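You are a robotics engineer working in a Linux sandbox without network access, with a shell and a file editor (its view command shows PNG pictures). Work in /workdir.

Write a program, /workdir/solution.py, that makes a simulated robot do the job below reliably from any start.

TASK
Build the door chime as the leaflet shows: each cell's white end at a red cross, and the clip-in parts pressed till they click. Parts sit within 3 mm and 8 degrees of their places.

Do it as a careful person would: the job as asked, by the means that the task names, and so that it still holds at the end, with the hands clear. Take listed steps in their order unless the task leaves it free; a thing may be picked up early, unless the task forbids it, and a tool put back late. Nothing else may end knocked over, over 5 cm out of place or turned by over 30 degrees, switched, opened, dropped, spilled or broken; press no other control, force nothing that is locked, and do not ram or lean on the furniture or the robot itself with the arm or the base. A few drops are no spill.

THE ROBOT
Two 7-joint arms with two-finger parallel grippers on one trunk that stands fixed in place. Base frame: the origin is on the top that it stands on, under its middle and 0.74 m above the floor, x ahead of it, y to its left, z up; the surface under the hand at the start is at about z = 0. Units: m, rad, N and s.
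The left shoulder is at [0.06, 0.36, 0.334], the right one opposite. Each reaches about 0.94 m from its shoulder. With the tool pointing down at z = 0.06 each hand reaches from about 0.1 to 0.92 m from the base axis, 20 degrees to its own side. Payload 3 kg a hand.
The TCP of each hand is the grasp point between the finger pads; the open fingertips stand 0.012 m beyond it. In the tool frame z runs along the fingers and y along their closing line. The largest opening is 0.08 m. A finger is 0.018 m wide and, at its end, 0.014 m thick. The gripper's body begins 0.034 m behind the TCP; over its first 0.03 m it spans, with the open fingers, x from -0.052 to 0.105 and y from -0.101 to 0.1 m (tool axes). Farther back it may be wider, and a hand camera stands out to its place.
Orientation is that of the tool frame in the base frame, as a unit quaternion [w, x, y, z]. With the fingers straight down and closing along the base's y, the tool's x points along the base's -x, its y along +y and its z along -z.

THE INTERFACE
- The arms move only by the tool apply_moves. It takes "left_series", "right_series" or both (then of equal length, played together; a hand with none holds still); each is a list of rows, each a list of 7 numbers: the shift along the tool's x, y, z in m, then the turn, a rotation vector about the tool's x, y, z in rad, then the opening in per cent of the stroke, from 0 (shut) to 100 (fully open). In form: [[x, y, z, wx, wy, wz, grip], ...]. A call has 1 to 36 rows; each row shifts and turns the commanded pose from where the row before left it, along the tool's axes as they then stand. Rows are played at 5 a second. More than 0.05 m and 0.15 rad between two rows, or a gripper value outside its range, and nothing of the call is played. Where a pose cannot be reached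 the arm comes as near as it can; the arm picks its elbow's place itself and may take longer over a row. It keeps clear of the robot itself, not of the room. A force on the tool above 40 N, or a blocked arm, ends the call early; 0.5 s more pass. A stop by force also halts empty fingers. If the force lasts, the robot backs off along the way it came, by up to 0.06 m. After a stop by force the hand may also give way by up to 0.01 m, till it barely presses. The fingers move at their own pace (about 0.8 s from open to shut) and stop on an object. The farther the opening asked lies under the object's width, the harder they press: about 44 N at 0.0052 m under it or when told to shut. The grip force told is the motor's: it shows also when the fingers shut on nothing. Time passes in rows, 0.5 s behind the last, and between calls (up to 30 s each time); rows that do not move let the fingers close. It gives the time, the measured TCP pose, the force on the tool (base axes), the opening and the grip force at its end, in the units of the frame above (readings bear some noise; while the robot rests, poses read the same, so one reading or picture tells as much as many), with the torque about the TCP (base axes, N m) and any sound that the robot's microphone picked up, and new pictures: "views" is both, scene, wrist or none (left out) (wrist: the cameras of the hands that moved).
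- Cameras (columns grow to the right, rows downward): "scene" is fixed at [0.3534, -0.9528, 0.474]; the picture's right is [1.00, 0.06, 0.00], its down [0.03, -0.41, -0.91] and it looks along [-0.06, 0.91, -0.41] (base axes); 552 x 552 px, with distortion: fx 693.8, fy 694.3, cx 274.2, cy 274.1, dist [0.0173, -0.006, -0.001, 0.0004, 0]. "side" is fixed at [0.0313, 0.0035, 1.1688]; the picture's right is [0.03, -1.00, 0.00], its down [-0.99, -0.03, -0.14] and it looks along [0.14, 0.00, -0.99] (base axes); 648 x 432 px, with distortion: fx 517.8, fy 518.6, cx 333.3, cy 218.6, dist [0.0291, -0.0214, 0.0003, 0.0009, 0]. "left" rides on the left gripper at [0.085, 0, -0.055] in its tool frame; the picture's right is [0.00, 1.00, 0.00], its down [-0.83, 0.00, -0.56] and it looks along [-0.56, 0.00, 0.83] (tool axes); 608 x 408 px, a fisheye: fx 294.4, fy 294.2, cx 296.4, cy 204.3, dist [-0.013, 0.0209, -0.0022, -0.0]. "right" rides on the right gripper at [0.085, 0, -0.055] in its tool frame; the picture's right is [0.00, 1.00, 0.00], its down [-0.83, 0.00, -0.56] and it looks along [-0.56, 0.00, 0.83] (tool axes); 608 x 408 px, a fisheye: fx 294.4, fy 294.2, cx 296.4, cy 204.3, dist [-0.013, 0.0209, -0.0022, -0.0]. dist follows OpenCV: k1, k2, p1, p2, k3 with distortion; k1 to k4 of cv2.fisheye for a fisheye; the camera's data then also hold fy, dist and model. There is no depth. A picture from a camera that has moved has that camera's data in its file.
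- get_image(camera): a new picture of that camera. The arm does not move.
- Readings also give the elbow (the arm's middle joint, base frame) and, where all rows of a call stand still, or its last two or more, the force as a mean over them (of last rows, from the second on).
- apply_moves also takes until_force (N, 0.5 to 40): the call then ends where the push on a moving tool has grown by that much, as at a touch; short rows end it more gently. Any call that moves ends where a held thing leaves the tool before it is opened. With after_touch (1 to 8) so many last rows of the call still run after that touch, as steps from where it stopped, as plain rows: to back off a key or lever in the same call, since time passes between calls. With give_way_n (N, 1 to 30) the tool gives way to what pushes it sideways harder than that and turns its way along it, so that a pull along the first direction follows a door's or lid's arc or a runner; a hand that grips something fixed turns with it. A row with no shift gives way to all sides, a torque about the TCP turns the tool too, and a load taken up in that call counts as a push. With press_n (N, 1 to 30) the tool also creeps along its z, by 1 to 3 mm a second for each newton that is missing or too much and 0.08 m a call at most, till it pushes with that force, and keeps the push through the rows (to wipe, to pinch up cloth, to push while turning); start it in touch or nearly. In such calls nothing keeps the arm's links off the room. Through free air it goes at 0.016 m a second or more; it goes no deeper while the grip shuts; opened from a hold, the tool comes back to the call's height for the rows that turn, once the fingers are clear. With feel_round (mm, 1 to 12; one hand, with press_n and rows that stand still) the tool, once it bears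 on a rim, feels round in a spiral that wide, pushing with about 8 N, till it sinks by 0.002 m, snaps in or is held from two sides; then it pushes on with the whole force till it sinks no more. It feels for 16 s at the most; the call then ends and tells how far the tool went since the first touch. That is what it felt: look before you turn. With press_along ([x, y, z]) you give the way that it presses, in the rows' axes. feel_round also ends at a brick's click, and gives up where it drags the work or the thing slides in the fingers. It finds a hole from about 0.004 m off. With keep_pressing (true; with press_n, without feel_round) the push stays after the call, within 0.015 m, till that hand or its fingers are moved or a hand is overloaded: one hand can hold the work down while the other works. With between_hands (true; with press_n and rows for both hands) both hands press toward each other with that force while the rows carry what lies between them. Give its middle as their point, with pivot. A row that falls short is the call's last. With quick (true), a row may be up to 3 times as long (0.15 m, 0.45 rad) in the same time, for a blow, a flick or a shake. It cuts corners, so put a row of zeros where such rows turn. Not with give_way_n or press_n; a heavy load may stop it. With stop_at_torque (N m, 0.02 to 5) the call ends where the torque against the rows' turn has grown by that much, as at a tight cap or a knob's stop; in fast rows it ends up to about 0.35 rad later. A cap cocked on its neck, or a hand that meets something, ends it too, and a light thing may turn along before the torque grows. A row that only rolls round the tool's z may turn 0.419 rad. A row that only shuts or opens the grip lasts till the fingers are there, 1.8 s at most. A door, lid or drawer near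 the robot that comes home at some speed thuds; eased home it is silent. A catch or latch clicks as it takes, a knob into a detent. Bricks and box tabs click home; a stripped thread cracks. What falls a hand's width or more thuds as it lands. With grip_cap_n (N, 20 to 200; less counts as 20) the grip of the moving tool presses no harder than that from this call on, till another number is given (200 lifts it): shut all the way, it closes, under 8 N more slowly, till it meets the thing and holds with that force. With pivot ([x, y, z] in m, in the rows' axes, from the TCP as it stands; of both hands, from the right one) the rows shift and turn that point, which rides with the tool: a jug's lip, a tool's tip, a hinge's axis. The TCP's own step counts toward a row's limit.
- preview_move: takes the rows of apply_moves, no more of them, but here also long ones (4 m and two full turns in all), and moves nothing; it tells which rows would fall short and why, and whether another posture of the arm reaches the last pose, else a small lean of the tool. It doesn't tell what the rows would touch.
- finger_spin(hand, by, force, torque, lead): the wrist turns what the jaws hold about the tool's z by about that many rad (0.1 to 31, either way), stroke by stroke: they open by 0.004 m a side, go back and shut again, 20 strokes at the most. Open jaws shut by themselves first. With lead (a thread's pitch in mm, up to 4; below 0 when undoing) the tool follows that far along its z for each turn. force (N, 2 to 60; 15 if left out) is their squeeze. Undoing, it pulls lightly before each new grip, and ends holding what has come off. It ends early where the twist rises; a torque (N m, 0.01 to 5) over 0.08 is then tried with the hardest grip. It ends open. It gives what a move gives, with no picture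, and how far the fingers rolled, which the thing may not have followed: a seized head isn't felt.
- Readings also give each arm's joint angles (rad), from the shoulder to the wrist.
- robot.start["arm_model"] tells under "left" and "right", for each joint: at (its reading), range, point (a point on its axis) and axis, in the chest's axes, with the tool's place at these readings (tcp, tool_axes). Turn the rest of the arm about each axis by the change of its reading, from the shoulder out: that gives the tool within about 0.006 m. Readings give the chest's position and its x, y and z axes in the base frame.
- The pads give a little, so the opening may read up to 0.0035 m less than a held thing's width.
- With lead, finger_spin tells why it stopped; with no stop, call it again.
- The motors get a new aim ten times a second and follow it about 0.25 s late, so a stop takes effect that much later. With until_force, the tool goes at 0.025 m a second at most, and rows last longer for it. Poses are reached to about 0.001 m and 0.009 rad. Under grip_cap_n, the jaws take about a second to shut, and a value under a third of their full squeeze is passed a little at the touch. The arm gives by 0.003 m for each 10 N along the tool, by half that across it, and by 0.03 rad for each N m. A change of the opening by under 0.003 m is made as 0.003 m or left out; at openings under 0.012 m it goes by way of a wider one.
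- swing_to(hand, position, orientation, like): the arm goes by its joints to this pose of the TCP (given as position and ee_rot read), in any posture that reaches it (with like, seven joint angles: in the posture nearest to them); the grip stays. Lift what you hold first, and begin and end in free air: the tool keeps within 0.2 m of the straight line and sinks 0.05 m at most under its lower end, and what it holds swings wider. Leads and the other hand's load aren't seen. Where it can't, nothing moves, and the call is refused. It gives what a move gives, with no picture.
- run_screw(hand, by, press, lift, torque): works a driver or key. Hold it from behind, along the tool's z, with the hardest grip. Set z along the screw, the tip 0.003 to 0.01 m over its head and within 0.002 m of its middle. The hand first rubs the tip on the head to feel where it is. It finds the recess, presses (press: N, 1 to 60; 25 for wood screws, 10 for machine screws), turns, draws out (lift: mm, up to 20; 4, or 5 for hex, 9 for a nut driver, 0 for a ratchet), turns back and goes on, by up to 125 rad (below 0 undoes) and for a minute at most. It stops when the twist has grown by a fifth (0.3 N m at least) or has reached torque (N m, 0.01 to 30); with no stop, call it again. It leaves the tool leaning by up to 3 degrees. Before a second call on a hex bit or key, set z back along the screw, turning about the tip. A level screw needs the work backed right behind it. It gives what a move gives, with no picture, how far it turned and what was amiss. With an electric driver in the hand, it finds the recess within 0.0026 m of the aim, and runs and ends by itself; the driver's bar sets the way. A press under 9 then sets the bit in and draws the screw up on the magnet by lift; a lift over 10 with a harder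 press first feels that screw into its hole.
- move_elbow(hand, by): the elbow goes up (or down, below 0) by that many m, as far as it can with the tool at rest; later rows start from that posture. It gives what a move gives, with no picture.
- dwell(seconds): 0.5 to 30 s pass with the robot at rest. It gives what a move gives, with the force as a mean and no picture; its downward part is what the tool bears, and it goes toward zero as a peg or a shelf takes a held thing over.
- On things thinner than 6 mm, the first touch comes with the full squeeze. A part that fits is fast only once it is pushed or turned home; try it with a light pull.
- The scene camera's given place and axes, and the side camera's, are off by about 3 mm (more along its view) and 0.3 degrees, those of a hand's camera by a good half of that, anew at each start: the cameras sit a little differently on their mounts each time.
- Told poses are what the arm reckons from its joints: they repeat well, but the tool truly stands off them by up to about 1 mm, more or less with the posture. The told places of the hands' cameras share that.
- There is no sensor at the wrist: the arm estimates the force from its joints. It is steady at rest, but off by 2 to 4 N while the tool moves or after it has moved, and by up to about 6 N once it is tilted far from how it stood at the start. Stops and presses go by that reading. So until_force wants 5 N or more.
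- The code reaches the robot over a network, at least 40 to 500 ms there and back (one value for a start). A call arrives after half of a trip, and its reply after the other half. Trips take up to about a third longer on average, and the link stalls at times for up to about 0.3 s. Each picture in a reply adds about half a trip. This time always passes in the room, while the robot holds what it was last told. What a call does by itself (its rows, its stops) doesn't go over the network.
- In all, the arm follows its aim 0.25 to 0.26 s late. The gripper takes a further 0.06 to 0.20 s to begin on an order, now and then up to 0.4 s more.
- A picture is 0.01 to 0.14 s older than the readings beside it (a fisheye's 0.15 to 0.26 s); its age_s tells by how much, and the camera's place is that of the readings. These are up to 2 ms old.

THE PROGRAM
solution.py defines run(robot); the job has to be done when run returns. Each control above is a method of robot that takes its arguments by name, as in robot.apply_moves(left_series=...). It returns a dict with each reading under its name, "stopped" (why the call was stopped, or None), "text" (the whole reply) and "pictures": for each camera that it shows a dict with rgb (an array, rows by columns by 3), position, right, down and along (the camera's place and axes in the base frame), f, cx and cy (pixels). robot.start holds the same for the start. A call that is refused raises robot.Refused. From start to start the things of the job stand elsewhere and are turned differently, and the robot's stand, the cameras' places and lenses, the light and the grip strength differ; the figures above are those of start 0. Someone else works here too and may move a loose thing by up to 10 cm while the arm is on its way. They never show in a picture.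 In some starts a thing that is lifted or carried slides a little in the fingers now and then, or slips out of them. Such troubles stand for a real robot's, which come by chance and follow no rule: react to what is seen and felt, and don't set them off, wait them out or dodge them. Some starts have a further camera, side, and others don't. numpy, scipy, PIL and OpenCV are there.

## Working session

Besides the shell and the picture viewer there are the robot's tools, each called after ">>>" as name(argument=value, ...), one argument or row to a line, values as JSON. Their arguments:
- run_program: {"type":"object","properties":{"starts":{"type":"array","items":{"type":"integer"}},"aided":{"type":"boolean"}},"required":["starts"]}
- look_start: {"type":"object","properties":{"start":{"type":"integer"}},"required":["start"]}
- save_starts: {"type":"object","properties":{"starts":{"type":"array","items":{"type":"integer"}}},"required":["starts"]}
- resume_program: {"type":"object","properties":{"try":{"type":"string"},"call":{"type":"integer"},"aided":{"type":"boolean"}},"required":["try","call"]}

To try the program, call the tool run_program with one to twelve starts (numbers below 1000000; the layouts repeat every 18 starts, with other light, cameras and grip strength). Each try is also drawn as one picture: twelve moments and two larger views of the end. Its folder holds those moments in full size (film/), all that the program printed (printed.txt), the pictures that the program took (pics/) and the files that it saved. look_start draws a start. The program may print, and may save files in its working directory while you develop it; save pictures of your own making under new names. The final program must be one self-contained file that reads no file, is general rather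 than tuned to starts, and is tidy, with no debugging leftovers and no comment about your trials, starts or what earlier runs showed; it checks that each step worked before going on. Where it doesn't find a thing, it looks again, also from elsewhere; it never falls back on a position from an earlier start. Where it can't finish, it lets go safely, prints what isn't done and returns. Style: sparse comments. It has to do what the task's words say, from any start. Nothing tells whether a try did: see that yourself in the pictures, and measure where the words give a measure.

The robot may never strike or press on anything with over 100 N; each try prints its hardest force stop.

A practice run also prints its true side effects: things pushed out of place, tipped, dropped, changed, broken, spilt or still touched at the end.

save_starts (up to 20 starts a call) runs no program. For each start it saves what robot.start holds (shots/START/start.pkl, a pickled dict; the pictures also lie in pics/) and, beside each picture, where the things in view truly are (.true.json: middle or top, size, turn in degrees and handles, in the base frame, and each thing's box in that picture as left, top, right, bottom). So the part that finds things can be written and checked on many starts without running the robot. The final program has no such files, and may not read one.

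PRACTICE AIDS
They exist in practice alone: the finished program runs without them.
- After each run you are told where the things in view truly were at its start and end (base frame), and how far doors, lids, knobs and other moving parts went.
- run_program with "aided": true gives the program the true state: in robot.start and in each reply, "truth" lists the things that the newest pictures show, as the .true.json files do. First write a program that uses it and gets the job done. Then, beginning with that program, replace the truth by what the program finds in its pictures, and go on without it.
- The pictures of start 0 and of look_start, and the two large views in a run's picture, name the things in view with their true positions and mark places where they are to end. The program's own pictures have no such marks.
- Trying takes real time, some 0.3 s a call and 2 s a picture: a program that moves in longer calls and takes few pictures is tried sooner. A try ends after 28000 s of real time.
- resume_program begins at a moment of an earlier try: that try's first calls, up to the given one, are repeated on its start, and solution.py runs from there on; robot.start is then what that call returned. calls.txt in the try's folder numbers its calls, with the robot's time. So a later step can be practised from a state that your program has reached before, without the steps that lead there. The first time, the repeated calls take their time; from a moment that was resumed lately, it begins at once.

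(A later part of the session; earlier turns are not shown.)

```bash
cd /workdir; cat src/c_xchart.py src/h_bench.py
```

```text
# ---------------------------------------------------------------- the table from above

# The mix of red, green and blue in which a bar's top edge stands out from wood.
GLINTS = {SHORT_BAR: (-0.47, 0, 1), LONG_BAR: (0.5, 0.5, -1.8)}


def gather(views, images, points, scene=()):
    """What each view's image has at a grid of points, and whether the view shows them."""
    values, shown = [], []
    for view, image in zip(views, images):
        near = np.linalg.norm(points - view.pose[:3, 3], axis=-1) < 0.72
        pixels = np.full(near.shape + (2,), -9, np.float32)
        pixels[near] = view.project(points[near])
        values.append(cv2.remap(image.astype(np.float32), pixels, None, cv2.INTER_LINEAR))
        shown.append(cv2.remap(view.expected(list(scene)), pixels, None, cv2.INTER_NEAREST) != UNKNOWN)
    return np.array(values), np.array(shown)


def averaged(values, shown):
    return (np.sum(values * shown, 0) / np.maximum(shown.sum(0), 1)).astype(np.float32)


def bare(views, points, scene=()):
    """Whether some view sees the table's wood at the points, and whether any view shows them."""
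    wood, shown = gather(views, [view.wood for view in views], points, scene)
    return np.any((wood > 0.5) & shown, 0), shown.any(0)


class Chart:
    """A square in the x-y plane of a pose, in cells of that size."""

    def __init__(self, pose, half, cell):
        self.pose, self.cell, self.middle = pose, cell, round(half / cell)
        cells = np.indices(2 * [2 * self.middle + 1]).transpose(1, 2, 0)
        self.offsets, self.points = (cells - self.middle) * cell, self.places(cells)

    def places(self, cells, yaw=0.0):
        return apply(self.pose, (cells - self.middle) * self.cell @ yawed(yaw).T[:2])

    def morph(self, mask, operation, width):
        disc = cv2.getStructuringElement(cv2.MORPH_ELLIPSE, 2 * [round(width / self.cell / 2) * 2 + 1])
        return cv2.morphologyEx(mask.astype(np.uint8), operation, disc) > 0

    def over(self, values, x, y):
        """For each cell, the mean over a rectangle (mm) beside it."""
        spans = np.array([x, y]) * MM / self.cell
        size = np.round(np.ptp(spans, axis=1) / 2 - 0.01).astype(int) * 2 + 1
        return np.roll(cv2.blur(values, size[::-1].tolist()), -np.round(spans.mean(1)).astype(int), (0, 1))

    def search(self, layers, score, yaws):
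        """The best score of a pattern in the layers, and the pose at which it gets it."""
        found = []
        for yaw in np.radians(yaws):
            turn = cv2.getRotationMatrix2D((self.middle, self.middle), -yaw / DEG, 1)
            scores = score(*(cv2.warpAffine(layer.astype(np.float32), turn, layer.shape) for layer in layers))
            cell = np.array(np.unravel_index(scores.argmax(), scores.shape))
            found.append((scores.max(), frame(self.places(cell, yaw), self.pose[:3, :3] @ yawed(yaw))))
        return max(found, key=lambda option: option[0])


def table_chart(height=0.0):
    return Chart(frame((0.35, 0, height)), 0.9, 2 * MM)


def find_plate(views):
    """Finds the mat's green border, then the plate on it; its pockets tell which way round it lies."""
    chart = table_chart()

    def border(mat):
        return sum(chart.over(mat, about(140), about(6, 99 * side)) + chart.over(mat, about(10, 131 * side), about(105)) for side in (1, -1))
    green = averaged(*gather(views, [view.paints == MAT for view in views], chart.points))
    score, pose = chart.search([green], border, np.arange(0, 180, 3))
    views = sorted(views, key=lambda view: np.linalg.norm(view.pose[:3, 3] - pose[:3, 3]))[:4]
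    fits = [fit(views, PLATE, pose @ frame(PLATE_TOP * EZ, yawed(turn)), [], ON_TABLE, (8, 4, 2)) for turn in (0, np.pi)]
    pose, quality = max(fits, key=lambda option: option[1])
    return pose if score > 1.4 and quality > 0.35 else None


def find_leaflet(views):
    """Finds the leaflet's foot: a wide patch without wood that is pale along its front."""
    chart = table_chart()
    wood, _ = bare(views, chart.points)
    pale = averaged(*gather(views, [view.paints == WHITE for view in views], chart.points))

    def foot(wood, pale):
        sides = sum(chart.over(wood, about(9, 219 * side), (1, 30)) - chart.over(wood, about(9, 201 * side), (1, 30)) for side in (1, -1))
        return chart.over(pale - wood, about(209), (1, 15)) + chart.over(wood, about(209), (-15, -1)) + sides / 4
    score, pose = chart.search([wood, pale], foot, np.arange(-120, -60))
    return pose if score > 1.5 else None


def find_clutter(chart, strange):
    """A box around each patch of strange cells, somewhat higher than it is wide."""
    boxes = []
    count, labels = cv2.connectedComponents(chart.morph(strange, cv2.MORPH_OPEN, 0.016).astype(np.uint8))
    for label in range(1, count):
        middle, size, angle = cv2.minAreaRect(chart.points[labels == label][:, :2].astype(np.float32))
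        half = np.array(size) / 2 + 4 * MM
        boxes.append(Boxes.around([((*-half, 0), (*half, min(3 * half.min(), 0.15)))], frame((*middle, 0), yawed(angle * DEG))))
    return boxes


def find_bar(views, kind, chart, yaws, scene, allowed=True):
    """Finds the top edge of a bar in the chart's plane; also tells how much of its length shows."""
    glints, shown = gather(views, [view.image @ GLINTS[kind] for view in views], chart.points, scene)
    flank = 3 + 3 * chart.cell / MM

    def edge(glint, known):
        beside = np.maximum(*(chart.over(glint, about(0.5), about(1, flank * side)) for side in (1, -1)))
        ridge = np.tanh(np.maximum(chart.over(glint, about(0.5), about(1)) - beside, 0) / 20) - 0.25
        return chart.over(ridge * (chart.over(known, about(1), about(flank + 1)) > 0.99), about(kind.body[0] / MM), about(0.5)) / 0.75
    score, pose = chart.search([averaged(glints, shown), shown.any(0) & allowed], edge, yaws)
    return pose @ frame(-2 * kind.centre), score


# ---------------------------------------------------------------- what is where

class Part:
    """A loose part. checked: seen from close by; sigma: how its pose may vary; in_hand: its pose in the holding tool's frame."""

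    def __init__(self, kind, pose, sigma=ON_TABLE):
        self.kind, self.pose, self.sigma = kind, pose, sigma
        self.checked, self.in_hand, self.setbacks = False, None, 0

    @property
    def centre(self):
        return apply(self.pose, self.kind.centre)

    def distance(self, place):
        return bulk_box(self.kind.shape, self.pose).distances(place[None]).min()


def bulk_box(shape, pose, margin=0.0):
    return Boxes.around([(shape.corners.min(0), shape.corners.max(0))], pose, margin)


def leaflet_boxes(pose):
    """The leaflet's sloping front, its back, and the wall behind the table; before it is found, wherever these may be."""
    if pose is None:
        return Boxes.around([((0.42, -2, 0), (1.5, 2, 0.27)), ((0.69, -2, 0), (1.5, 2, 2))])
    slope = pose @ frame(axes=rot(np.arctan2(265, 145) * EX))
    return (Boxes.around([((-0.21, 0, -0.05), (0.21, 0.302, 0))], slope)
            + Boxes.around([((-0.21, 0.06, 0), (0.21, 0.195, 0.1)), ((-0.21, 0.1, 0), (0.21, 0.195, 0.17))], pose)
            + Boxes.around([((0.11, -2, 0), (0.5, 2, 2))], frame(apply(pose, (0, 0.0965, 0)))))


def holder_boxes(part):
    """The tray under a cell, or the rack under a bar."""
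    if part.kind is CELL:
        return Boxes.around([((-0.045, -0.02, -TRAY_FLOOR), (0.045, 0.02, 0.006))], part.pose)
    return Boxes.around([((x - 0.009, -0.027, -RACK_FLOOR), (x + 0.009, 0.027, 0.007)) for x in (0.05, -0.05)], part.pose)


class Bench:
    """All that is known about the things on the table."""

    def __init__(self, robot):
        self.arms = [Arm(robot, side) for side in ("left", "right")]
        self.plate = self.leaflet = self.free = self.last_aim = None
        self.last_seen = {}
        self.loose, self.seated, self.holders = [], [], []
        self.clutter = [Boxes.around([((0.1, -2, 0), (1.5, 2, 0.06))])]

    def built(self):
        return [] if self.plate is None else [(PLATE, self.plate)] + [(kind.shape, self.plate @ seat) for kind, seat in self.seated]

    def scene(self, without=None):
        """The (shape, pose) of each known thing."""
        things = self.built() + [(part.kind.shape, part.pose) for part in self.loose if part is not without]
        things += [(arm.held.kind.shape, arm.pose @ arm.held.in_hand) for arm in self.arms if arm.held and arm.held is not without]
        return things + ([] if self.leaflet is None else [(LEAFLET, self.leaflet)])

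    def room(self, arm, without=None, planning=False):
        detail = bulk = sum(self.holders + self.clutter, Boxes.around([]))
        things = [(shape, pose, 0.0) for shape, pose in self.built()]
        things += [(part.kind.shape, part.pose, (1 if part.checked else 3) * MM) for part in self.loose if part is not without]
        for shape, pose, margin in things:
            detail, bulk = detail + Boxes.around(shape.bounds, pose, margin), bulk + bulk_box(shape, pose, margin)
        other = self.other(arm)
        return Room(arm.chain, detail, bulk, leaflet_boxes(self.leaflet), other.chain.links(other.parking if planning else other.angles), planning)

    def other(self, arm):
        return self.arms[1 - self.arms.index(arm)]

    def arms_for(self, place):
        """The arms, the one that works more easily at that place first."""
        return sorted(self.arms, key=lambda arm: arm.strain(place) + 0.08 * arm.parked())

    def spots(self, room, near):
        """Free places on the table at which to put a part down, the handiest first."""
        clearance = room.bulk.distances(self.free + 0.02 * EZ).min(1)
        strain = np.min([arm.strain(self.free) for arm in self.arms], 0)
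        cramped = np.maximum(0.2 - TRUNK.distances(self.free + 0.02 * EZ).min(1), 0)
        costs = 0.4 * np.linalg.norm(self.free - near, axis=1) + strain + 3 * cramped - 3 * np.minimum(clearance, 0.13)
        spots = []
        for index in np.argsort(costs):
            if clearance[index] > 0.06 and len(spots) < 6 and all(np.linalg.norm(self.free[index] - spot) > 0.12 for spot in spots):
                spots.append(self.free[index])
        return spots

    def missing(self):
        """The kinds of which fewer parts are known than the chime has."""
        known = [part.kind for part in self.loose + [arm.held for arm in self.arms if arm.held]] + [kind for kind, _ in self.seated]
        return [kind for kind, count in KIT.items() if known.count(kind) < count]

    def clearances(self, places, parts=()):
        """How far places on the table are from the robot, the leaflet, the plate and those parts; 0 if out of reach."""
        boxes = TRUNK + leaflet_boxes(self.leaflet) + bulk_box(PLATE, self.plate)
        boxes = sum([bulk_box(part.kind.shape, part.pose) for part in parts], boxes)
        near = (np.linalg.norm(places - self.plate[:3, 3], axis=-1) < 0.8) & (places[..., 0] > 0.03)
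        clearances = np.zeros(near.shape)
        for box in range(len(boxes.centres)):
            distances = boxes[[box]].distances(places[near] * [1, 1, 0] + 0.01 * EZ)[:, 0]
            clearances[near] = np.minimum(clearances[near], distances) if box else distances
        return clearances

    def chart_table(self, views):
        """Finds the parts, what holds them, the other things that stand about, and the free places."""
        self.clutter = []
        self.notice_bars(views)
        self.notice(views)
        self.holders = [holder_boxes(part) for part in self.loose if part.kind in (CELL, *BARS)]
        chart = table_chart()
        wood, shown = bare(views, chart.points, [(LEAFLET, self.leaflet)])
        self.clutter = find_clutter(chart, shown & ~wood & (self.clearances(chart.points, self.loose) > 0.015))
        free = chart.morph(chart.morph(wood, cv2.MORPH_CLOSE, 0.024), cv2.MORPH_ERODE, 0.1)
        free &= (np.linalg.norm(chart.points - self.plate[:3, 3], axis=-1) < 0.62) & (chart.points[..., 0] > 0.1)
        self.free = chart.points[::10, ::10][free[::10, ::10]]

    def notice_bars(self, views):
        for kind in set(BARS) & set(self.missing()):
            chart = table_chart(RACK_FLOOR + 2 * kind.body[2])
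            allowed = (self.clearances(chart.points) > 0.02) & (np.linalg.norm(chart.points - self.plate[:3, 3], axis=-1) < 0.65)
            pose, score = find_bar(views, kind, chart, np.arange(0, 180, 1.5), [(LEAFLET, self.leaflet)], allowed)
            if score > 0.35:
                self.loose.append(Part(kind, pose))

    def gone(self, view, part):
        points = apply(part.pose, part.kind.centre + part.kind.body * (np.indices((5, 5, 5)).reshape(3, -1).T - 2) / 3)
        sights, pixels = points - view.pose[:3, 3], view.project(points)
        depth, behind, _ = view.render(unit(sights), self.scene(part))
        seen = view.covers(pixels) & (behind != UNKNOWN) & (depth > np.linalg.norm(sights, axis=1))
        columns, rows = np.round(pixels[seen]).astype(int).T
        return seen.mean() > 0.7 and np.linalg.norm(sights[0]) < 0.45 and np.mean(view.paints[rows, columns] == part.kind.paint) < 0.04

    def supports(self, kind, place):
        """The heights at which a part may lie there, each with how level it then lies."""
        foot = place[None] * [1, 1, 0]
        if bulk_box(PLATE, self.plate).distances(foot).min() == 0:
            return [(floor, ASKEW) for floor in (2 * MM, PLATE_TOP + 3 * MM, PLATE_TOP + 15 * MM, PLATE_TOP + 30 * MM)]
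        in_tray = kind is CELL and (not self.holders or any(holder.distances(foot).min() == 0 for holder in self.holders))
        return [(TRAY_FLOOR * in_tray, ON_TABLE), (4 * MM, ASKEW)]

    def recognise(self, views, paint, place, without=None):
        """The sighting of a part of that paint which explains the views best, or None."""
        sightings = []
        for kind in [kind for kind in KIT if kind.paint == paint]:
            for floor, sigma in self.supports(kind, place):
                if not any(sighting.kind is kind and sighting.quality > 0.7 for sighting in sightings):
                    sight = place - views[-1].pose[:3, 3]
                    sighting = identify(views, kind, place + sight * (floor + 0.015 - place[2]) / sight[2], self.scene(without), floor, sigma)
                    sightings += [sighting] if sighting and sighting.good() else []
        return max(sightings, key=lambda sighting: sighting.worth, default=None)

    def notice(self, views, anything=False):
        """Forgets the parts that the views show to be gone, and adds those that they show anew: the missing ones, or any."""
        def wanted():
            return [kind for kind in (KIT if anything else self.missing()) if kind not in BARS]
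        self.loose = [part for part in self.loose if part.kind in BARS or not any(self.gone(view, part) for view in views)]
        hints, tried = [], []
        for view in views if wanted() else []:
            expected = view.expected(self.scene())
            hints += [(distance, place, kind.paint, view) for kind in wanted() for distance, place in blobs(view, kind, expected)]
        for distance, place, paint, view in sorted(hints, key=lambda hint: (hint[2] == GREY, hint[0])):
            taken = [TRUNK] + [bulk_box(part.kind.shape, part.pose, 7 * MM) for part in self.loose if paint in (part.kind.paint, GREY)]
            taken += self.clutter if distance > 0.25 else []
            if (paint not in [kind.paint for kind in wanted()] or np.linalg.norm(place - self.plate[:3, 3]) > 0.7
                    or any(boxes.distances(place[None]).min() < 5 * MM for boxes in taken)
                    or any(seen is view and np.linalg.norm(place - other) < 0.01 for other, seen in tried)):
                continue
            tried.append((place, view))
            sighting = self.recognise([view], paint, place)
            if sighting:
                self.loose.append(Part(sighting.kind, sighting.pose, sighting.sigma))
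```

```bash
cd /workdir; cat src/f_move.py src/g_grips.py src/i_plan.py
```

```text
# ---------------------------------------------------------------- moving an arm

BERTH = 0.028
HOME = np.array([0, -0.45, 0, -2.35, 0, 1.9, 0])


class Trouble(Exception):
    """A step did not go as planned."""


def line(start, end, step=0.015, turn=0.07, extra_roll=0.0, bulge=(0, 0, 0), ease=False):
    """Poses from start (left out) to end; the roll about the tool's z may go the long way round."""
    *_, z, w = Rotation.from_matrix(start[:3, :3].T @ end[:3, :3]).as_quat(canonical=True)
    roll = 2 * np.arctan2(z, w) + extra_roll
    lean = Rotation.from_matrix(start[:3, :3].T @ end[:3, :3] @ rot(-roll * EZ)).as_rotvec()
    shift = end[:3, 3] - start[:3, 3]
    length = max((np.linalg.norm(shift) + 4 * np.linalg.norm(bulge)) / step, np.hypot(np.linalg.norm(lean), roll) / turn)
    count = int(length * (1.6 if ease else 1)) + 1
    shares = np.arange(1, count + 1) / count
    if ease:
        shares = (1 - np.cos(np.pi * shares)) / 2
    poses = np.tile(np.eye(4), (count, 1, 1))
    poses[:, :3, :3] = start[:3, :3] @ rot(np.outer(shares, lean)) @ rot(np.outer(shares, roll * EZ))
    poses[:, :3, 3] = start[:3, 3] + np.outer(shares, shift) + np.outer(4 * shares * (1 - shares), bulge)
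    return poses


def trace(room, starts, poses, hand, jump=0.3):
    """Follows the poses from each posture, as the robot's controller does; tells how many poses each one gets through."""
    chain, angles, path = room.chain, starts, []
    for pose in poses:
        angles = chain.follow(angles, pose)
        path.append(angles)
    path = np.stack(path, 1)
    slack = np.minimum(room.slack, chain.slack(starts) - 0.01)[:, None]
    least = np.minimum(0, room.arm_gaps(starts, hand) - MM)[:, None].repeat(len(poses), 1)
    fine = (chain.slack(path) > slack) & (np.abs(np.diff(path, axis=1, prepend=starts[:, None])).max(2) < jump)
    fine = np.logical_and.accumulate(fine, 1)
    if fine.any():
        fine[fine] = np.all(room.arm_gaps(path[fine], hand) > least[fine], 1)
    return path, np.logical_and.accumulate(fine, 1).sum(1)


def way_clear(room, start, way, length, boxes):
    """Poses along that way, as far as the boxes touch nothing and end no more hemmed in than they began."""
    poses = line(start, shifted(start, length * way))
    first, *gaps = room.tool_gaps(np.concatenate([start[None], poses]), boxes)
    gaps = np.array(gaps[:np.argmin(np.r_[gaps, -1] > min(0, first - MM))])
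    return poses[:np.max(np.flatnonzero(gaps > min(0.025, first - MM)), initial=-1) + 1]


def entries(room, goal, rise, hand, near=HOME, easy=False, every=3):
    """Postures in the open from which the arm can go to the rise above the goal, and straight down to it.

    easy: only such as are neither twisted nor close to the robot itself."""
    chain = room.chain
    angles = chain.postures(goal)
    angles = angles[(chain.slack(angles) > room.slack + 0.04) & ~(easy & (twist(angles) > 0))]
    if not len(angles) or (easy and hand.carried(goal[None]).gaps(TRUNK).min() < BERTH + 5 * MM):
        return []
    hover = shifted(goal, rise * EZ)
    upward = line(goal, hover)
    if room.tool_gaps(upward, hand).min() <= 0:
        return []
    poses = np.concatenate([upward, way_clear(room, hover, way_out(hover), 0.09, hand)])
    gaps = room.arm_gaps(angles, hand)
    costs = (np.abs(angles - near) + np.abs(angles - HOME) * [1, 0, 2, 0, 1, 0, 0.3]).sum(1)
    costs -= 8 * np.minimum(chain.slack(angles), 0.3) + 80 * np.minimum(gaps, (0.04, 0.06)).sum(1)
    roomy = np.all(gaps > (6 * MM, BERTH), 1) & (twist(angles) <= 0)
    for chosen in [roomy, ~roomy & (gaps.min(1) > 0)][:2 - easy]:
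        starts = angles[chosen][np.argsort(costs[chosen])[::every]]
        if len(starts):
            paths, counts = trace(room, starts, poses, hand, 0.15)
            enough = max(len(upward), counts.max() - 2)
            if counts.max() >= enough:
                return [path[count - 1] for path, count in zip(paths, counts) if count >= enough]
    return []


def joint_route(room, start, goals, hand, load, random, direct=True):
    """Postures to swing through, found by growing trees from both ends."""
    chain, goals = room.chain, goals[::len(goals) // 6 + 1]
    ends = np.array([start, goals[0]])
    gaps = np.r_[room.tool_gaps(chain.links(ends)[:, 7], load).min(), room.arm_gaps(ends, hand).min(0)]
    margin, *least = np.min([(0.03, 0.01, BERTH + 0.01), 0.8 * gaps, gaps - 2 * MM], 0)

    def free(first, second):
        path = np.linspace(first, second, int(np.abs(second - first).max() / 0.05) + 2)
        return np.all(room.arm_gaps(path, hand) > least) and room.tool_gaps(chain.links(path)[:, 7], load).min() > margin

    for goal in goals[:3 * direct]:
        if free(start, goal):
            return [goal]
    trees = [[[start]], [[goal] for goal in goals]]
    for attempt in range(1000):
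        side = attempt % 2
        branch = trees[side][int(random.random() ** 2 * len(trees[side]))]
        aim = np.where(random.random(7) < 0.5, HOME, trees[1 - side][0][0]) + random.normal(0, 0.4, 7)
        share = random.uniform(0, 0.7, 7) * (1 if attempt < 60 else random.uniform(0.1, 1))
        via = np.clip(branch[-1] + share * (aim - branch[-1]), chain.low + 0.1, chain.high - 0.1)
        if not free(branch[-1], via):
            continue
        trees[side].append(branch + [via])
        for other in sorted(trees[1 - side], key=lambda other: np.abs(other[-1] - via).max())[:2]:
            if free(via, other[-1]):
                route = branch + [via] + other[::-1]
                return (route[::-1] if side else route)[1:]
    return None


class Arm:
    """One arm: its readings, its camera, and moves that keep clear of a room."""

    def __init__(self, robot, side):
        self.robot, self.side = robot, side
        self.chain = Chain(side, robot.start["arm_model"][side])
        self.mount = CAMERA
        self.parking = np.array([0.9 if side == "left" else -0.9, -0.45, 0, -2.2, 0, 1.75, 0])
        self.opening, self.held = 0.08, None
        self.random = np.random.default_rng(0)
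        self.take(robot.start)

    def take(self, reply):
        def reading(name):
            return np.array(reply[f"{self.side}_{name}"], float)
        self.pose = frame(reading("position"), Rotation.from_quat(np.roll(reading("ee_rot"), -1)).as_matrix())
        self.angles, self.width = self.chain.angles(reading("joint angles")), float(reading("width"))
        return reply

    def parked(self):
        return gap(self.pose, self.chain.links(self.parking)[7])[0] < 0.03

    def strain(self, places):
        return np.abs(np.linalg.norm(places[..., :2] - self.chain.base[:2, 3], axis=-1) - 0.43)

    def boxes(self):
        """The hand, and the hand with what it holds."""
        hand = hand_boxes(max(self.width, self.opening))
        return hand, hand + Boxes.around(self.held.kind.shape.bounds, self.held.in_hand) if self.held else hand

    def series(self, poses):
        """The rows that take the tool through the poses."""
        grip = float(np.clip(self.opening / 0.08, 0, 1)) * 100
        steps = [step_between(np.eye(4), inverse(last) @ pose) for last, pose in zip([self.pose, *poses], poses)]
        return [[*step.round(6).tolist(), grip] for step in steps]

    def play(self, poses, look=False, **options):
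        """Takes the tool through the poses, and stops where the robot stops it; look: with a picture at the end."""
        rows = self.series(list(poses) + look * [poses[-1]])
        for first in range(0, len(rows), 36):
            views = "wrist" if look and first + 36 >= len(rows) else "none"
            try:
                reply = self.take(self.robot.apply_moves(**{f"{self.side}_series": rows[first:first + 36]}, views=views, **options))
            except self.robot.Refused as refusal:
                raise Trouble(f"the {self.side} arm cannot make that move: {refusal}") from None
            if reply["stopped"]:
                break
        return reply

    def glide(self, poses, look=False, **options):
        reply = self.play(poses, look, **options)
        if reply["stopped"]:
            raise Trouble(f"the {self.side} arm stopped: {reply['stopped']}")
        return self.view(reply) if look else None

    def view(self, reply):
        return View(reply["pictures"][self.side], self.pose, self.width, self.mount)

    def rise(self, height, opening=None, look=False):
        """Goes straight up, after the fingers have gone to that opening."""
        poses = list(line(self.pose, shifted(self.pose, height * EZ), 0.03, ease=True))
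        if opening is not None:
            self.opening, poses = opening, [self.pose] + poses
        return self.glide(poses, look)

    def draw_back(self):
        """Goes up and then toward the shoulder, away from whatever stands at the back of the table."""
        high = shifted(self.pose, max(0.36 - self.pose[2, 3], 0) * EZ)
        inward = (self.chain.base[:3, 3] - high[:3, 3]) * [1, 1, 0]
        back = shifted(high, inward * np.clip((0.46 - high[0, 3]) / inward[0], 0, 1))
        self.glide([*line(self.pose, high, 0.03), *line(high, back, 0.04)])

    def swing(self, angles, stride=0.9):
        for posture in np.linspace(self.angles, angles, int(np.abs(angles - self.angles).max() / stride) + 2)[1:]:
            tool = self.chain.links(posture)[7]
            try:
                reply = self.take(self.robot.swing_to(
                    hand=self.side, position=tool[:3, 3].tolist(), like=self.chain.readings(posture),
                    orientation=np.roll(Rotation.from_matrix(tool[:3, :3]).as_quat(), 1).tolist()))
            except self.robot.Refused as refusal:
                note('   refused', self.side, self.angles.round(2).tolist(), posture.round(2).tolist(), refusal)
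                return stride > 0.3 and self.swing(angles, stride / 2)
            if reply["stopped"]:
                raise Trouble(f"the {self.side} arm stopped: {reply['stopped']}")
        return True

    def preview(self, poses):
        """What the robot itself says about going through the poses."""
        try:
            return self.robot.preview_move(**{f"{self.side}_series": self.series(poses)})["text"]
        except self.robot.Refused as refusal:
            return str(refusal)

    def straight_way(self, room, hover, goal):
        """Poses that lead to the hover without a change of posture, and leave the way down to the goal open."""
        hand, load = self.boxes()
        margin = min(0.015, 0.8 * room.tool_gaps(np.array([self.pose, hover]), load).min())
        outward = unit(((self.pose[:3, 3] + hover[:3, 3]) / 2 - self.chain.base[:3, 3]) * [1, 1, 0])
        for step, up, out in ((0.045, 0, 0), (0.02, 0, 0), (0.045, 0.04, 0), (0.045, 0.1, 0.04), (0.045, 0.05, 0.12)):
            for extra_roll in (0, 2 * np.pi, -2 * np.pi):
                poses = line(self.pose, hover, step, 3.1 * step, extra_roll, up * EZ + out * outward, ease=True)
                if len(poses) > 68 or room.tool_gaps(poses, load).min() <= margin:
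                    continue
                whole = np.concatenate([poses, line(hover, goal)])
                (path,), (count,) = trace(room, self.angles[None], whole, hand)
                if count < len(whole) or (twist(path).max() > 0.2 and gap(self.pose, hover)[0] > 0.11):
                    continue
                poses = poses[::-2][::-1]
                near_base = min(way_out(pose)[2] for pose in whole) < 1 or room.arm_gaps(path, hand)[:, 1].min() < BERTH
                if not near_base or "fall short" not in self.preview([*poses, goal]):
                    return poses
                note('   preview', self.preview([*poses, goal]))
        return None

    def back_off(self, room, length, way=EZ):
        """Goes that way as far as there is room, up to the length."""
        hand, load = self.boxes()
        poses = way_clear(room, self.pose, way, length, load)
        count = trace(room, self.angles[None], poses, hand)[1][0] if len(poses) > 1 else 0
        if count > 1:
            self.glide(line(self.pose, poses[count - 1], 0.03, ease=True))

    def swing_clear(self, room, goals):
        """Gets the tool into the open and swings to one of the postures; where the robot refuses that, by another route."""
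        for level in (0.19, 0.3, 0.4, 0.4) if goals else ():
            if way_out(self.pose)[2] < 1:
                self.back_off(room, 0.1, way_out(self.pose))
            self.back_off(room, np.clip(level - self.pose[2, 3], 0, 0.15))
            route = joint_route(room, self.angles, goals, *self.boxes(), self.random, direct=level < 0.4)
            if route and all(self.swing(posture) for posture in route):
                return
        raise Trouble(f"no way for the {self.side} arm")

    def travel(self, room, goal, rise=0.0):
        """Goes to a pose the rise above the goal, in a posture from which the goal can be reached; gives the view there."""
        hover = shifted(goal, rise * EZ)
        for attempt in range(4):
            way = self.straight_way(room, hover, goal)
            if way is None:
                postures = entries(room, goal, rise, self.boxes()[0], self.angles, every=1)
                self.swing_clear(room, postures[attempt * len(postures) // 4:])
                way = self.straight_way(room, hover, goal)
            if way is not None:
                view = self.glide(way, look=True, quick=True)
                if np.dot(gap(self.pose, hover), (1, 0.2)) < 0.012:
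                    return view
        raise Trouble(f"no way for the {self.side} arm")

    def lower(self, goal, force=7.0, slowly=0.0):
        """Goes over the goal and down to it, the last stretch slowly, unless it meets something; tells whether it heard a click."""
        height = self.pose[2, 3] - goal[2, 3]
        over, low = (shifted(goal, min(rest, height) * EZ) for rest in (max(height - 0.01, slowly), slowly))
        stretches = [(self.pose, over, 0.005), (over, low, 0.005), (low, goal, 0.0017)]
        poses = [pose for start, end, step in stretches if max(gap(start, end)) > 1e-5 for pose in line(start, end, step, 0.03)]
        reply = self.play(poses or [goal], until_force=force)
        if self.held and "left the tool" in str(reply["stopped"]):
            raise Trouble(f"the {self.held.kind.name} has slipped out of the fingers")
        return any(sound in str(reply.get("heard")) for sound in ("snap", "click"))


# ---------------------------------------------------------------- ways to hold a part

AXES = [sign * axis for axis in np.eye(3) for sign in (1, -1)]
PAD = np.stack(np.meshgrid(np.linspace(-8, 8, 7), 0, np.linspace(-4, 11.5, 11)), -1).reshape(-1, 3) * MM
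SKEWS = sorted(itertools.product((0, 20, -20, -28, 35, -35, 44, 52), (0, 15, -15, 30, -30, 37, -37), (0, 9, -9, 18, -18)),
               key=lambda skew: np.abs(skew) @ (0.3, 1, 2.5))


class Grip:
    """A pose of the tool in a part's frame, the part's width there, and how far to open for it.

    shut: that pose once the pads have turned the part square to themselves."""

    def __init__(self, kind, pose, across, opening):
        self.pose, self.width, self.opening = pose, 2 * kind.body @ np.abs(across), min(opening, 0.08)
        squaring = Rotation.align_vectors([across], [pose[:3, 1]])[0].as_matrix()
        offset = squaring @ (pose[:3, 3] - kind.centre)
        self.shut = frame(kind.centre + offset - across * (offset @ across), squaring @ pose[:3, :3])


def up_axis(pose):
    return max(AXES, key=lambda axis: pose[2, :3] @ axis)


def tool_axes(closing, back):
    return np.c_[np.cross(back, closing), closing, -back]


def best_hold(kind, across, axes, ups, play):
    """The grip with these tool axes that has the most pad on the part and keeps the hand off the table under each up axis."""
    half, slant = kind.body @ np.abs(across), across @ axes[:, 1]
    width = 2 * half / slant + 0.018 * abs(across @ axes[:, 0]) + 0.008 * abs(across @ axes[:, 2])
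    steps = np.stack(np.meshgrid(np.arange(-14, 15, 1.5), 0, np.arange(-30, 5)), -1).reshape(-1, 3) * MM @ axes.T
    steps -= np.outer((steps + 0.008 * axes[:, 2]) @ across / slant, axes[:, 1])
    hand = hand_boxes(min(width + play, 0.08))
    for up in ups:
        steps = steps[(kind.centre + steps) @ up + hand.lowest(axes.T @ up).min() > (kind.shape.corners @ up).min() + 1.8 * MM]
    pads = steps[:, None] + PAD @ axes.T
    faces = np.array([pads + ((side * half - pads @ across) / slant)[..., None] * axes[:, 1] for side in (1, -1)])
    overlap = np.all(np.abs(faces) <= kind.body + 1e-6, (0, 3)).mean(1)
    own = Boxes.around(kind.shape.bounds)
    for index in np.argsort(4 * np.linalg.norm(steps, axis=1) - overlap):
        if overlap[index] < 0.2 or width > 0.074:
            break
        pose = frame(kind.centre + steps[index], axes)
        if hand_boxes(width + 6 * MM).carried(pose[None]).gaps(own).min() > 1.4 * MM:
            return Grip(kind, pose, across, width + play)
    return None


@functools.cache
def turning_grips(kind, up, new_up):
    """Grips that pick a part up with one axis up and put it down with another; the tool leans between the two."""
    up, new_up = np.array(up), np.array(new_up)
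    grips = [best_hold(kind, across, tool_axes(across, np.cos(lean) * up + np.sin(lean) * new_up), (up, new_up), 0.012)
             for lean in np.radians([35, 55, 45]) for across in AXES if abs(up @ new_up) + abs(across @ up) + abs(across @ new_up) < 0.5]
    return [grip for grip in grips if grip]


@functools.cache
def shifting_grips(kind, up, skew):
    """Grips that only move a part; skew: the tool's lean, and how far it is turned and tipped against the part's sides."""
    up, (lean, turn, tip) = np.array(up), np.radians(skew)
    grips = [best_hold(kind, across, rot(turn * up) @ rot(tip * np.cross(across, up)) @ rot(lean * across) @ tool_axes(across, up), (up,), 0.009)
             for across in AXES if abs(across @ up) < 0.5]
    return [grip for grip in grips if grip]


def table_grips(kind, up, new_up):
    if up @ new_up < 0.5:
        return turning_grips(kind, tuple(up), tuple(new_up))
    return (grip for skew in SKEWS for grip in shifting_grips(kind, tuple(up), skew))


@functools.cache
def turns_needed(kind, up, limit=2):
    """How many quarter turns stand a part up; 9 if there is no way."""
    if up[2] > 0.5:
        return 0
    if limit == 0 or kind.body @ np.abs(up) > 0.05:
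        return 9
    return min([1 + turns_needed(kind, tuple(axis), limit - 1) for axis in AXES if turning_grips(kind, up, tuple(axis))] + [9])


@functools.cache
def seat_grips(kind):
    """Grips from straight above for putting a part in. A bar is taken so that one end lies under the camera."""
    across, width = np.eye(3)[kind.seat_axis], 2 * kind.body[kind.seat_axis]
    asides = (0, 3 * MM, -3 * MM) if kind is MOUNT else (kind.body[0] - 0.075,) if kind in BARS else (0,)
    return [Grip(kind, frame(kind.seat_height * EZ, tool_axes(sign * across, EZ)) @ frame(aside * EX), sign * across, width + 0.012)
            for aside in asides for sign in (1, -1)]


# ---------------------------------------------------------------- planning a part's way to its place

RISE = 0.05
YAWS = np.arange(0, 360, 30) * DEG


class Move:
    """One pick and one put: the arm, its grip, and the part's pose afterwards (seat: that pose on the plate)."""

    def __init__(self, arm, grip, pose, seat=None):
        self.arm, self.grip, self.pose, self.seat = arm, grip, pose, seat


class Planner:
    """Finds moves for a part. shunned: (arm, tool pose) pairs that are not to be used; easy: in easy postures only."""

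    def __init__(self, bench, part, shunned=(), easy=False):
        self.bench, self.part, self.kind, self.shunned, self.easy = bench, part, part.kind, shunned, easy
        self.rooms = {arm: bench.room(arm, part, planning=True) for arm in bench.arms}
        self.reached, self.planned, self.last_moves = {}, {}, []
        self.spots = bench.spots(self.rooms[bench.arms[0]], part.centre)

    def reaches(self, arm, tool, opening, margin=1.5 * MM, easy=True):
        room, hand = self.rooms[arm], hand_boxes(opening)
        key = (arm.side, tool.round(4).tobytes(), opening)
        if hand.carried(tool[None]).gaps(room.detail).min() < margin:
            return False
        if any(arm is other and np.dot(gap(tool, pose), (1, 0.05)) < 0.01 for other, pose in self.shunned):
            return False
        if key not in self.reached:
            self.reached[key] = (len(self.reached) < (400 if self.easy else 1500) and len(entries(room, tool, RISE, hand, easy=easy and self.easy)) > 0
                                 and (way_out(tool)[2] == 1 or self.bench.allows(arm, tool)))
        return self.reached[key]

    def seatings(self, place):
        """The ways to hold the part in its seat; where the hand has no room for that, it goes in a little tipped."""
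        plate = self.bench.plate
        for tips in ((0,), (6, -6, 9, -9)):
            moves = [Move(arm, grip, plate @ seat, seat) for tip in tips for grip in seat_grips(self.kind)
                     for arm in self.bench.arms_for(plate[:3, 3])
                     for seat in [place @ twin @ frame(axes=rot(tip * DEG * EX)) for twin in self.kind.twins]
                     if self.reaches(arm, shifted(plate @ seat @ grip.pose, self.kind.let_go * EZ), grip.width + 4 * MM, 0.5 * MM, False)]
            if moves:
                break
        return moves

    def first_move(self, pose, spare):
        """spare: how many moves may come before the seating."""
        key = (pose.round(4).tobytes(), spare)
        if key not in self.planned:
            last = (move for move in self.last_moves if pose[2, 2] > 0.95 and self.reaches(move.arm, pose @ move.grip.pose, move.grip.opening))
            ups = [up for up in sorted(AXES, key=lambda up: turns_needed(self.kind, tuple(up))) if turns_needed(self.kind, tuple(up)) < spare]
            staged = (move for up in ups for move in self.stagings(pose, up) if self.first_move(move.pose, spare - 1))
            self.planned[key] = next(itertools.chain(last, staged), None)
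        return self.planned[key]

    def stagings(self, pose, new_up):
        """Moves to a free spot on the table that leave the part with that axis up."""
        picks = ((arm, grip) for grip in table_grips(self.kind, up_axis(pose), new_up) for arm in self.bench.arms_for(pose[:3, 3])
                 if self.reaches(arm, pose @ grip.pose, grip.opening))
        for arm, grip in itertools.islice(picks, 3):
            for target in self.puts(arm, pose @ grip.pose, grip.shut, grip.opening, new_up):
                yield Move(arm, grip, target)

    def puts(self, arm, tool, hold, opening, up):
        """Poses on the table at which the arm can put the part down; hold: the tool's pose in the part's frame."""
        for spot in sorted(self.spots, key=lambda spot: arm.strain(spot) > 0.25):
            for target in sorted([self.kind.resting(up, yaw, spot) for yaw in YAWS], key=lambda target: gap(tool, target @ hold)[1]):
                if self.reaches(arm, target @ hold, opening, 8 * MM):
                    yield target

    def toward(self, place):
        """The first of the fewest moves that stand the part up and bring it to that place on the plate, or None."""
        self.last_moves = self.seatings(place)
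        least = turns_needed(self.kind, tuple(up_axis(self.part.pose)))
        spares = range(least, min(least + 3, 5)) if self.last_moves else ()
        return next(filter(None, (self.first_move(self.part.pose, spare) for spare in spares)), None)

    def aside(self):
        """A move that only takes the part out of the way, or None."""
        return next(self.stagings(self.part.pose, up_axis(self.part.pose)), None)
```

```bash
cd /workdir; cat dev.py picks.py show.py lg.sh exp/log.py exp/sub.py mksub.py; ls runs | tail -30
```

```text
import glob,os,pickle,sys
_g={}
def load_src(parts='abcdefghijkl'):
    code=''.join(open(f).read() for f in sorted(glob.glob('/workdir/src/*.py')) if os.path.basename(f)[0] in parts)
    open('/tmp/S.py','w').write(code)
    sys.path.insert(0,'/tmp'); sys.dont_write_bytecode=True
    import S; return S
S=load_src()
globals().update({k:v for k,v in vars(S).items() if not k.startswith('__')})
def pic(f):
    d=pickle.load(open(f,'rb')); return list(d['pictures'].values())[0]
def save(f,im): cv2.imwrite(f,np.ascontiguousarray(np.clip(im,0,255).astype(np.uint8)[...,::-1]))
def draw(view,items,k=3,centre=None,size=(200,150),gamma=0.8,raw=False):
    """items: (outline,pose)"""
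    if centre is None: x0,y0,size=0,0,view.image.shape[1::-1]
    else: x0,y0=int(centre[0]-size[0]/2),int(centre[1]-size[1]/2)
    M=np.array([[k,0,-x0*k+(k-1)/2],[0,k,-y0*k+(k-1)/2]],float)
    im=cv2.warpAffine(view.image,M,(int(size[0]*k),int(size[1]*k)),flags=cv2.INTER_CUBIC)
    im=(255*(np.clip(im,0,255)/255)**gamma).astype(np.uint8)
    for o,pose in items:
        p=view.project(apply(pose,o.points))@M[:,:2].T+M[:,2]
        ok=np.ones(len(p),bool) if raw else (np.abs(o.misfit(pose))<1)&(o.strength>0.2)
        for q,g in zip(p,ok): cv2.circle(im,(int(q[0]*16),int(q[1]*16)),14,(0,255,255) if g else (255,0,255),-1,cv2.LINE_AA,4)
    return im
def grid(ims,n):
    ims=list(ims)
    while len(ims)%n: ims.append(ims[0]*0)
    return np.vstack([np.hstack(ims[i:i+n]) for i in range(0,len(ims),n)])
np.set_printoptions(precision=2,suppress=True,linewidth=160)
def loadv(f):
    d=pickle.load(open(f,'rb')); v=View.__new__(View); v.image=d['image'].astype(np.float32)
    for k in ('focal','centre','dist','tool','mount'): setattr(v,k,d[k])
    v.hand=hand_shape(d['width']); v.d=d; return v
KINDS={k.name:k for k in KIT}
def scene_of(v,skip=None):
    d=v.d; L=[(PLATE,d['plate'])]+[(KINDS[n].shape,d['plate']@s) for n,s in d['seated']]+[(KINDS[n].shape,p) for i,(n,p) in enumerate(d['loose']) if i!=skip]
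    return L
def overlay(v,shape,poses,others,k=4,size=(130,110)):
    c=v.project(apply(poses[0],shape.middle)); out=[draw(v,[],k,c,size,0.6)]
    for p in poses:
        o=Outline(v,shape,p,others,3.0); o.search(p,2); out.append(draw(v,[(o,p)],k,c,size,0.6))
    return out
def mm(s): return '[%s | %s]'%(' '.join('%5.1f'%x for x in s[:3]*1e3),' '.join('%5.1f'%x for x in s[3:]/DEG))
from dev import *
import re,glob
def picks(runs):
    """(run, kind, locate view, grip view, [plate views]) of each seat pick"""
    out=[]
    for r in runs:
        cur=None; last=None
        for l in open(r+'/log.txt'):
            m=re.search(r'\[v(\d+)\]',l)
            if m: last=int(m.group(1)); continue
            w=l.split()
            if len(w)<2: continue
            if w[1]=='move':
                name=re.search(r'move (.*) (left|right)',l).group(1); cur=dict(run=r,kind=KINDS[name],loc=None,grip=None,plate=[],push=[]) if w[-1]=='True' else None
                if cur: out.append(cur)
            elif cur is None: continue
            elif w[1]=='locate' and cur['loc'] is None: cur['loc']=last
            elif w[1]=='hold':
                if cur['grip'] is None: cur['grip']=last
                else: cur['plate'].append(last)
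            elif w[1]=='push' and w[2]=='15': cur['push'].append(float(w[5]))
            elif w[1]=='PRINT': cur=None
    return [p for p in out if p['grip'] is not None]
def V(p,i): return loadv(f"{p['run']}/v{i:03d}.pkl")
def setup(p):
    k=p['kind']; a,g=V(p,p['loc']),V(p,p['grip'])
    near=lambda v:min((i for i,(n,q) in enumerate(v.d['loose']) if n==k.name),key=lambda i:np.linalg.norm(v.d['loose'][i][1][:2,3]-v.tool[:2,3]))
    i=near(a); return k,a,g,g.d['loose'][near(g)][1],scene_of(a,i)
from dev import *
import sys
ims=[]
for f in sys.argv[2:]:
    v=loadv(f'runs/{sys.argv[1]}/v{int(f):03d}.pkl'); im=draw(v,[],1,gamma=0.9); cv2.putText(im,f,(5,25),0,.8,(0,255,255),2); ims.append(im)
save('v/a.png',grid(ims,3))
#!/bin/bash
sed -e 's/stop: stopped in row \([0-9]*\) ([a-z]* hand): the force on the tool changed[^|]*|/touch r\1/' -e 's/ heard: None |//' -e 's/ real [0-9]* cpu [0-9]*//' "$1" | awk '/\[v[0-9]+\]/{v=$2" "substr($3,1,1); next} {print $0 (v?"   "v:""); v=""}' | cut -c1-${W:-175}


import pickle, time, os
np.set_printoptions(precision=2, suppress=True, linewidth=200)
_log = open('log.txt', 'w', buffering=1); _clock = [0.0]; _count = [0]; _t0 = time.time(); B = [None]
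def _show(a):
    if isinstance(a, np.ndarray) and a.shape == (6,): return '[%s mm | %s deg]' % (' '.join('%.1f' % v for v in a[:3] * 1e3), ' '.join('%.1f' % v for v in a[3:] / DEG))
    if isinstance(a, np.ndarray) and a.shape == (3,): return '(%s)' % ' '.join('%.0f' % v for v in a) if np.abs(a).sum() == 1 else '(%s mm)' % ' '.join('%.1f' % v for v in a * 1e3)
    if isinstance(a, (float, np.floating)): return '%.3g' % a
    if isinstance(a, tuple): return '<' + ' '.join(map(_show, a)) + '>'
    return str(a)
def note(*a):
    print('%6.1f' % _clock[0], *map(_show, a), file=_log)
_print = print
def print(*a, **k):
    _print(*a, **k)
    if 'file' not in k: note('PRINT', *a)
_snap = Arm.view
def _view(self, reply):
    view = _snap(self, reply); b = B[0]
    if not os.environ.get('NOSAVE'):
      with open('v%03d.pkl' % _count[0], 'wb') as f:
        pickle.dump(dict(image=view.image.clip(0, 255).astype(np.uint8), focal=view.focal, centre=view.centre, dist=view.dist, tool=view.tool, tcp=self.pose, angles=self.angles, mount=view.mount, width=self.width, side=self.side,
                         held=self.held and (self.held.kind.name, self.held.in_hand), plate=b.plate, loose=[(p.kind.name, p.pose) for p in b.loose], seated=[(k.name, s) for k, s in b.seated], leaflet=b.leaflet), f)
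    note('  [v%03d] %s real %.0f cpu %.0f' % (_count[0], self.side, time.time() - _t0, time.process_time())); _count[0] += 1
    return view
Arm.view = _view
_take = Arm.take
def _taken(self, reply):
    _clock[0] = reply['clock']
    if reply.get('stopped') or reply.get('heard'):
        note('   stop:', reply.get('stopped'), '| heard:', reply.get('heard'), '| F', np.array(reply[self.side + '_ft_force']).round(1).tolist(), 'z %.1f w %.1f' % (reply[self.side + '_position'][2] * 1e3, reply[self.side + '_width'] * 1e3))
    return _take(self, reply)
Arm.take = _taken
_init = Bench.__init__
def _made(self, robot):
    B[0] = self; _init(self, robot)
Bench.__init__ = _made
def _logged(cls, name):
    inner = getattr(cls, name)
    def outer(self, *a, **k):
        t = time.process_time()
        try:
            result = inner(self, *a, **k)
        except Trouble as trouble:
            note('    !', name, 'raised', trouble); raise
        if time.process_time() - t > 3 and cls is Planner or name in ('swing',): note('    .', name, getattr(self, 'side', ''), 'cpu', time.process_time() - t, result is not False)
        return result
    setattr(cls, name, outer)
for _c, _n in ((Arm, 'swing_clear'), (Arm, 'travel'), (Planner, 'toward'), (Scout, 'look'), (Scout, 'search'), (Builder, 'set_down')): _logged(_c, _n)
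_sc = Arm.swing_clear
def _swing_clear(self, room, goals):
    state = dict(side=self.side, angles=self.angles, pose=self.pose, room=room, goals=goals, boxes=self.boxes())
    try:
        return _sc(self, room, goals)
    except Trouble:
        state['room'] = dict(detail=vars(room.detail), bulk=vars(room.bulk), other=room.other); state['boxes'] = [vars(b) for b in state['boxes']]
        pickle.dump(state, open('noway%04d.pkl' % _clock[0], 'wb')); note('    noway goals', len(goals), self.angles.round(2).tolist(), self.pose[:3, 3]); raise
Arm.swing_clear = _swing_clear


def run(robot):
    here = os.getcwd(); key = round(robot.start['left_position'][0], 4)
    PICKS = {KEYS}
    chosen = PICKS[min(PICKS, key=lambda k: abs(k - key))]
    builder = Builder(robot)
    try:
        builder.survey()
        note('mounts', *[step_between(CAMERA, arm.mount) for arm in builder.arms], builder.plate[:3, 3], len(builder.clutter), [k.name for k in builder.missing()])
        for i in chosen:
            try:
                builder.install(*STEPS[i])
            except Trouble as trouble:
                print('gave up', i, trouble)
                builder.free_hands()
        note('end')
        for lean in (0, 1):
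            builder.look(builder.plate[:3, 3], ((0.2, 0),) if lean else ((0.22, 25),))
    except Trouble as trouble:
        print('stopped', trouble)
    builder.withdraw()
import sys,pickle,json,subprocess
picks=eval(sys.argv[1]); keys={round(float(pickle.load(open(f'shots/{s}/start.pkl','rb'))['left_position'][0]),4):v for s,v in picks.items()}
open('/tmp/sub.py','w').write(open('exp/sub.py').read().replace('{KEYS}',repr(keys)))
subprocess.run(['./build.sh','exp/log.py','/tmp/sub.py']); print(keys)
008_start3
009_start3
010_start3
011_start0
011_start1
011_start10
011_start13
011_start15
011_start16
011_start2
011_start4
011_start5
011_start6
011_start7
011_start9
012_start0
012_start1
012_start2
012_start4
013_start0
014_start0
015_start1
015_start4
016_start1
017_start36
017_start37
017_start38
017_start39
018_start3
019_start3
```

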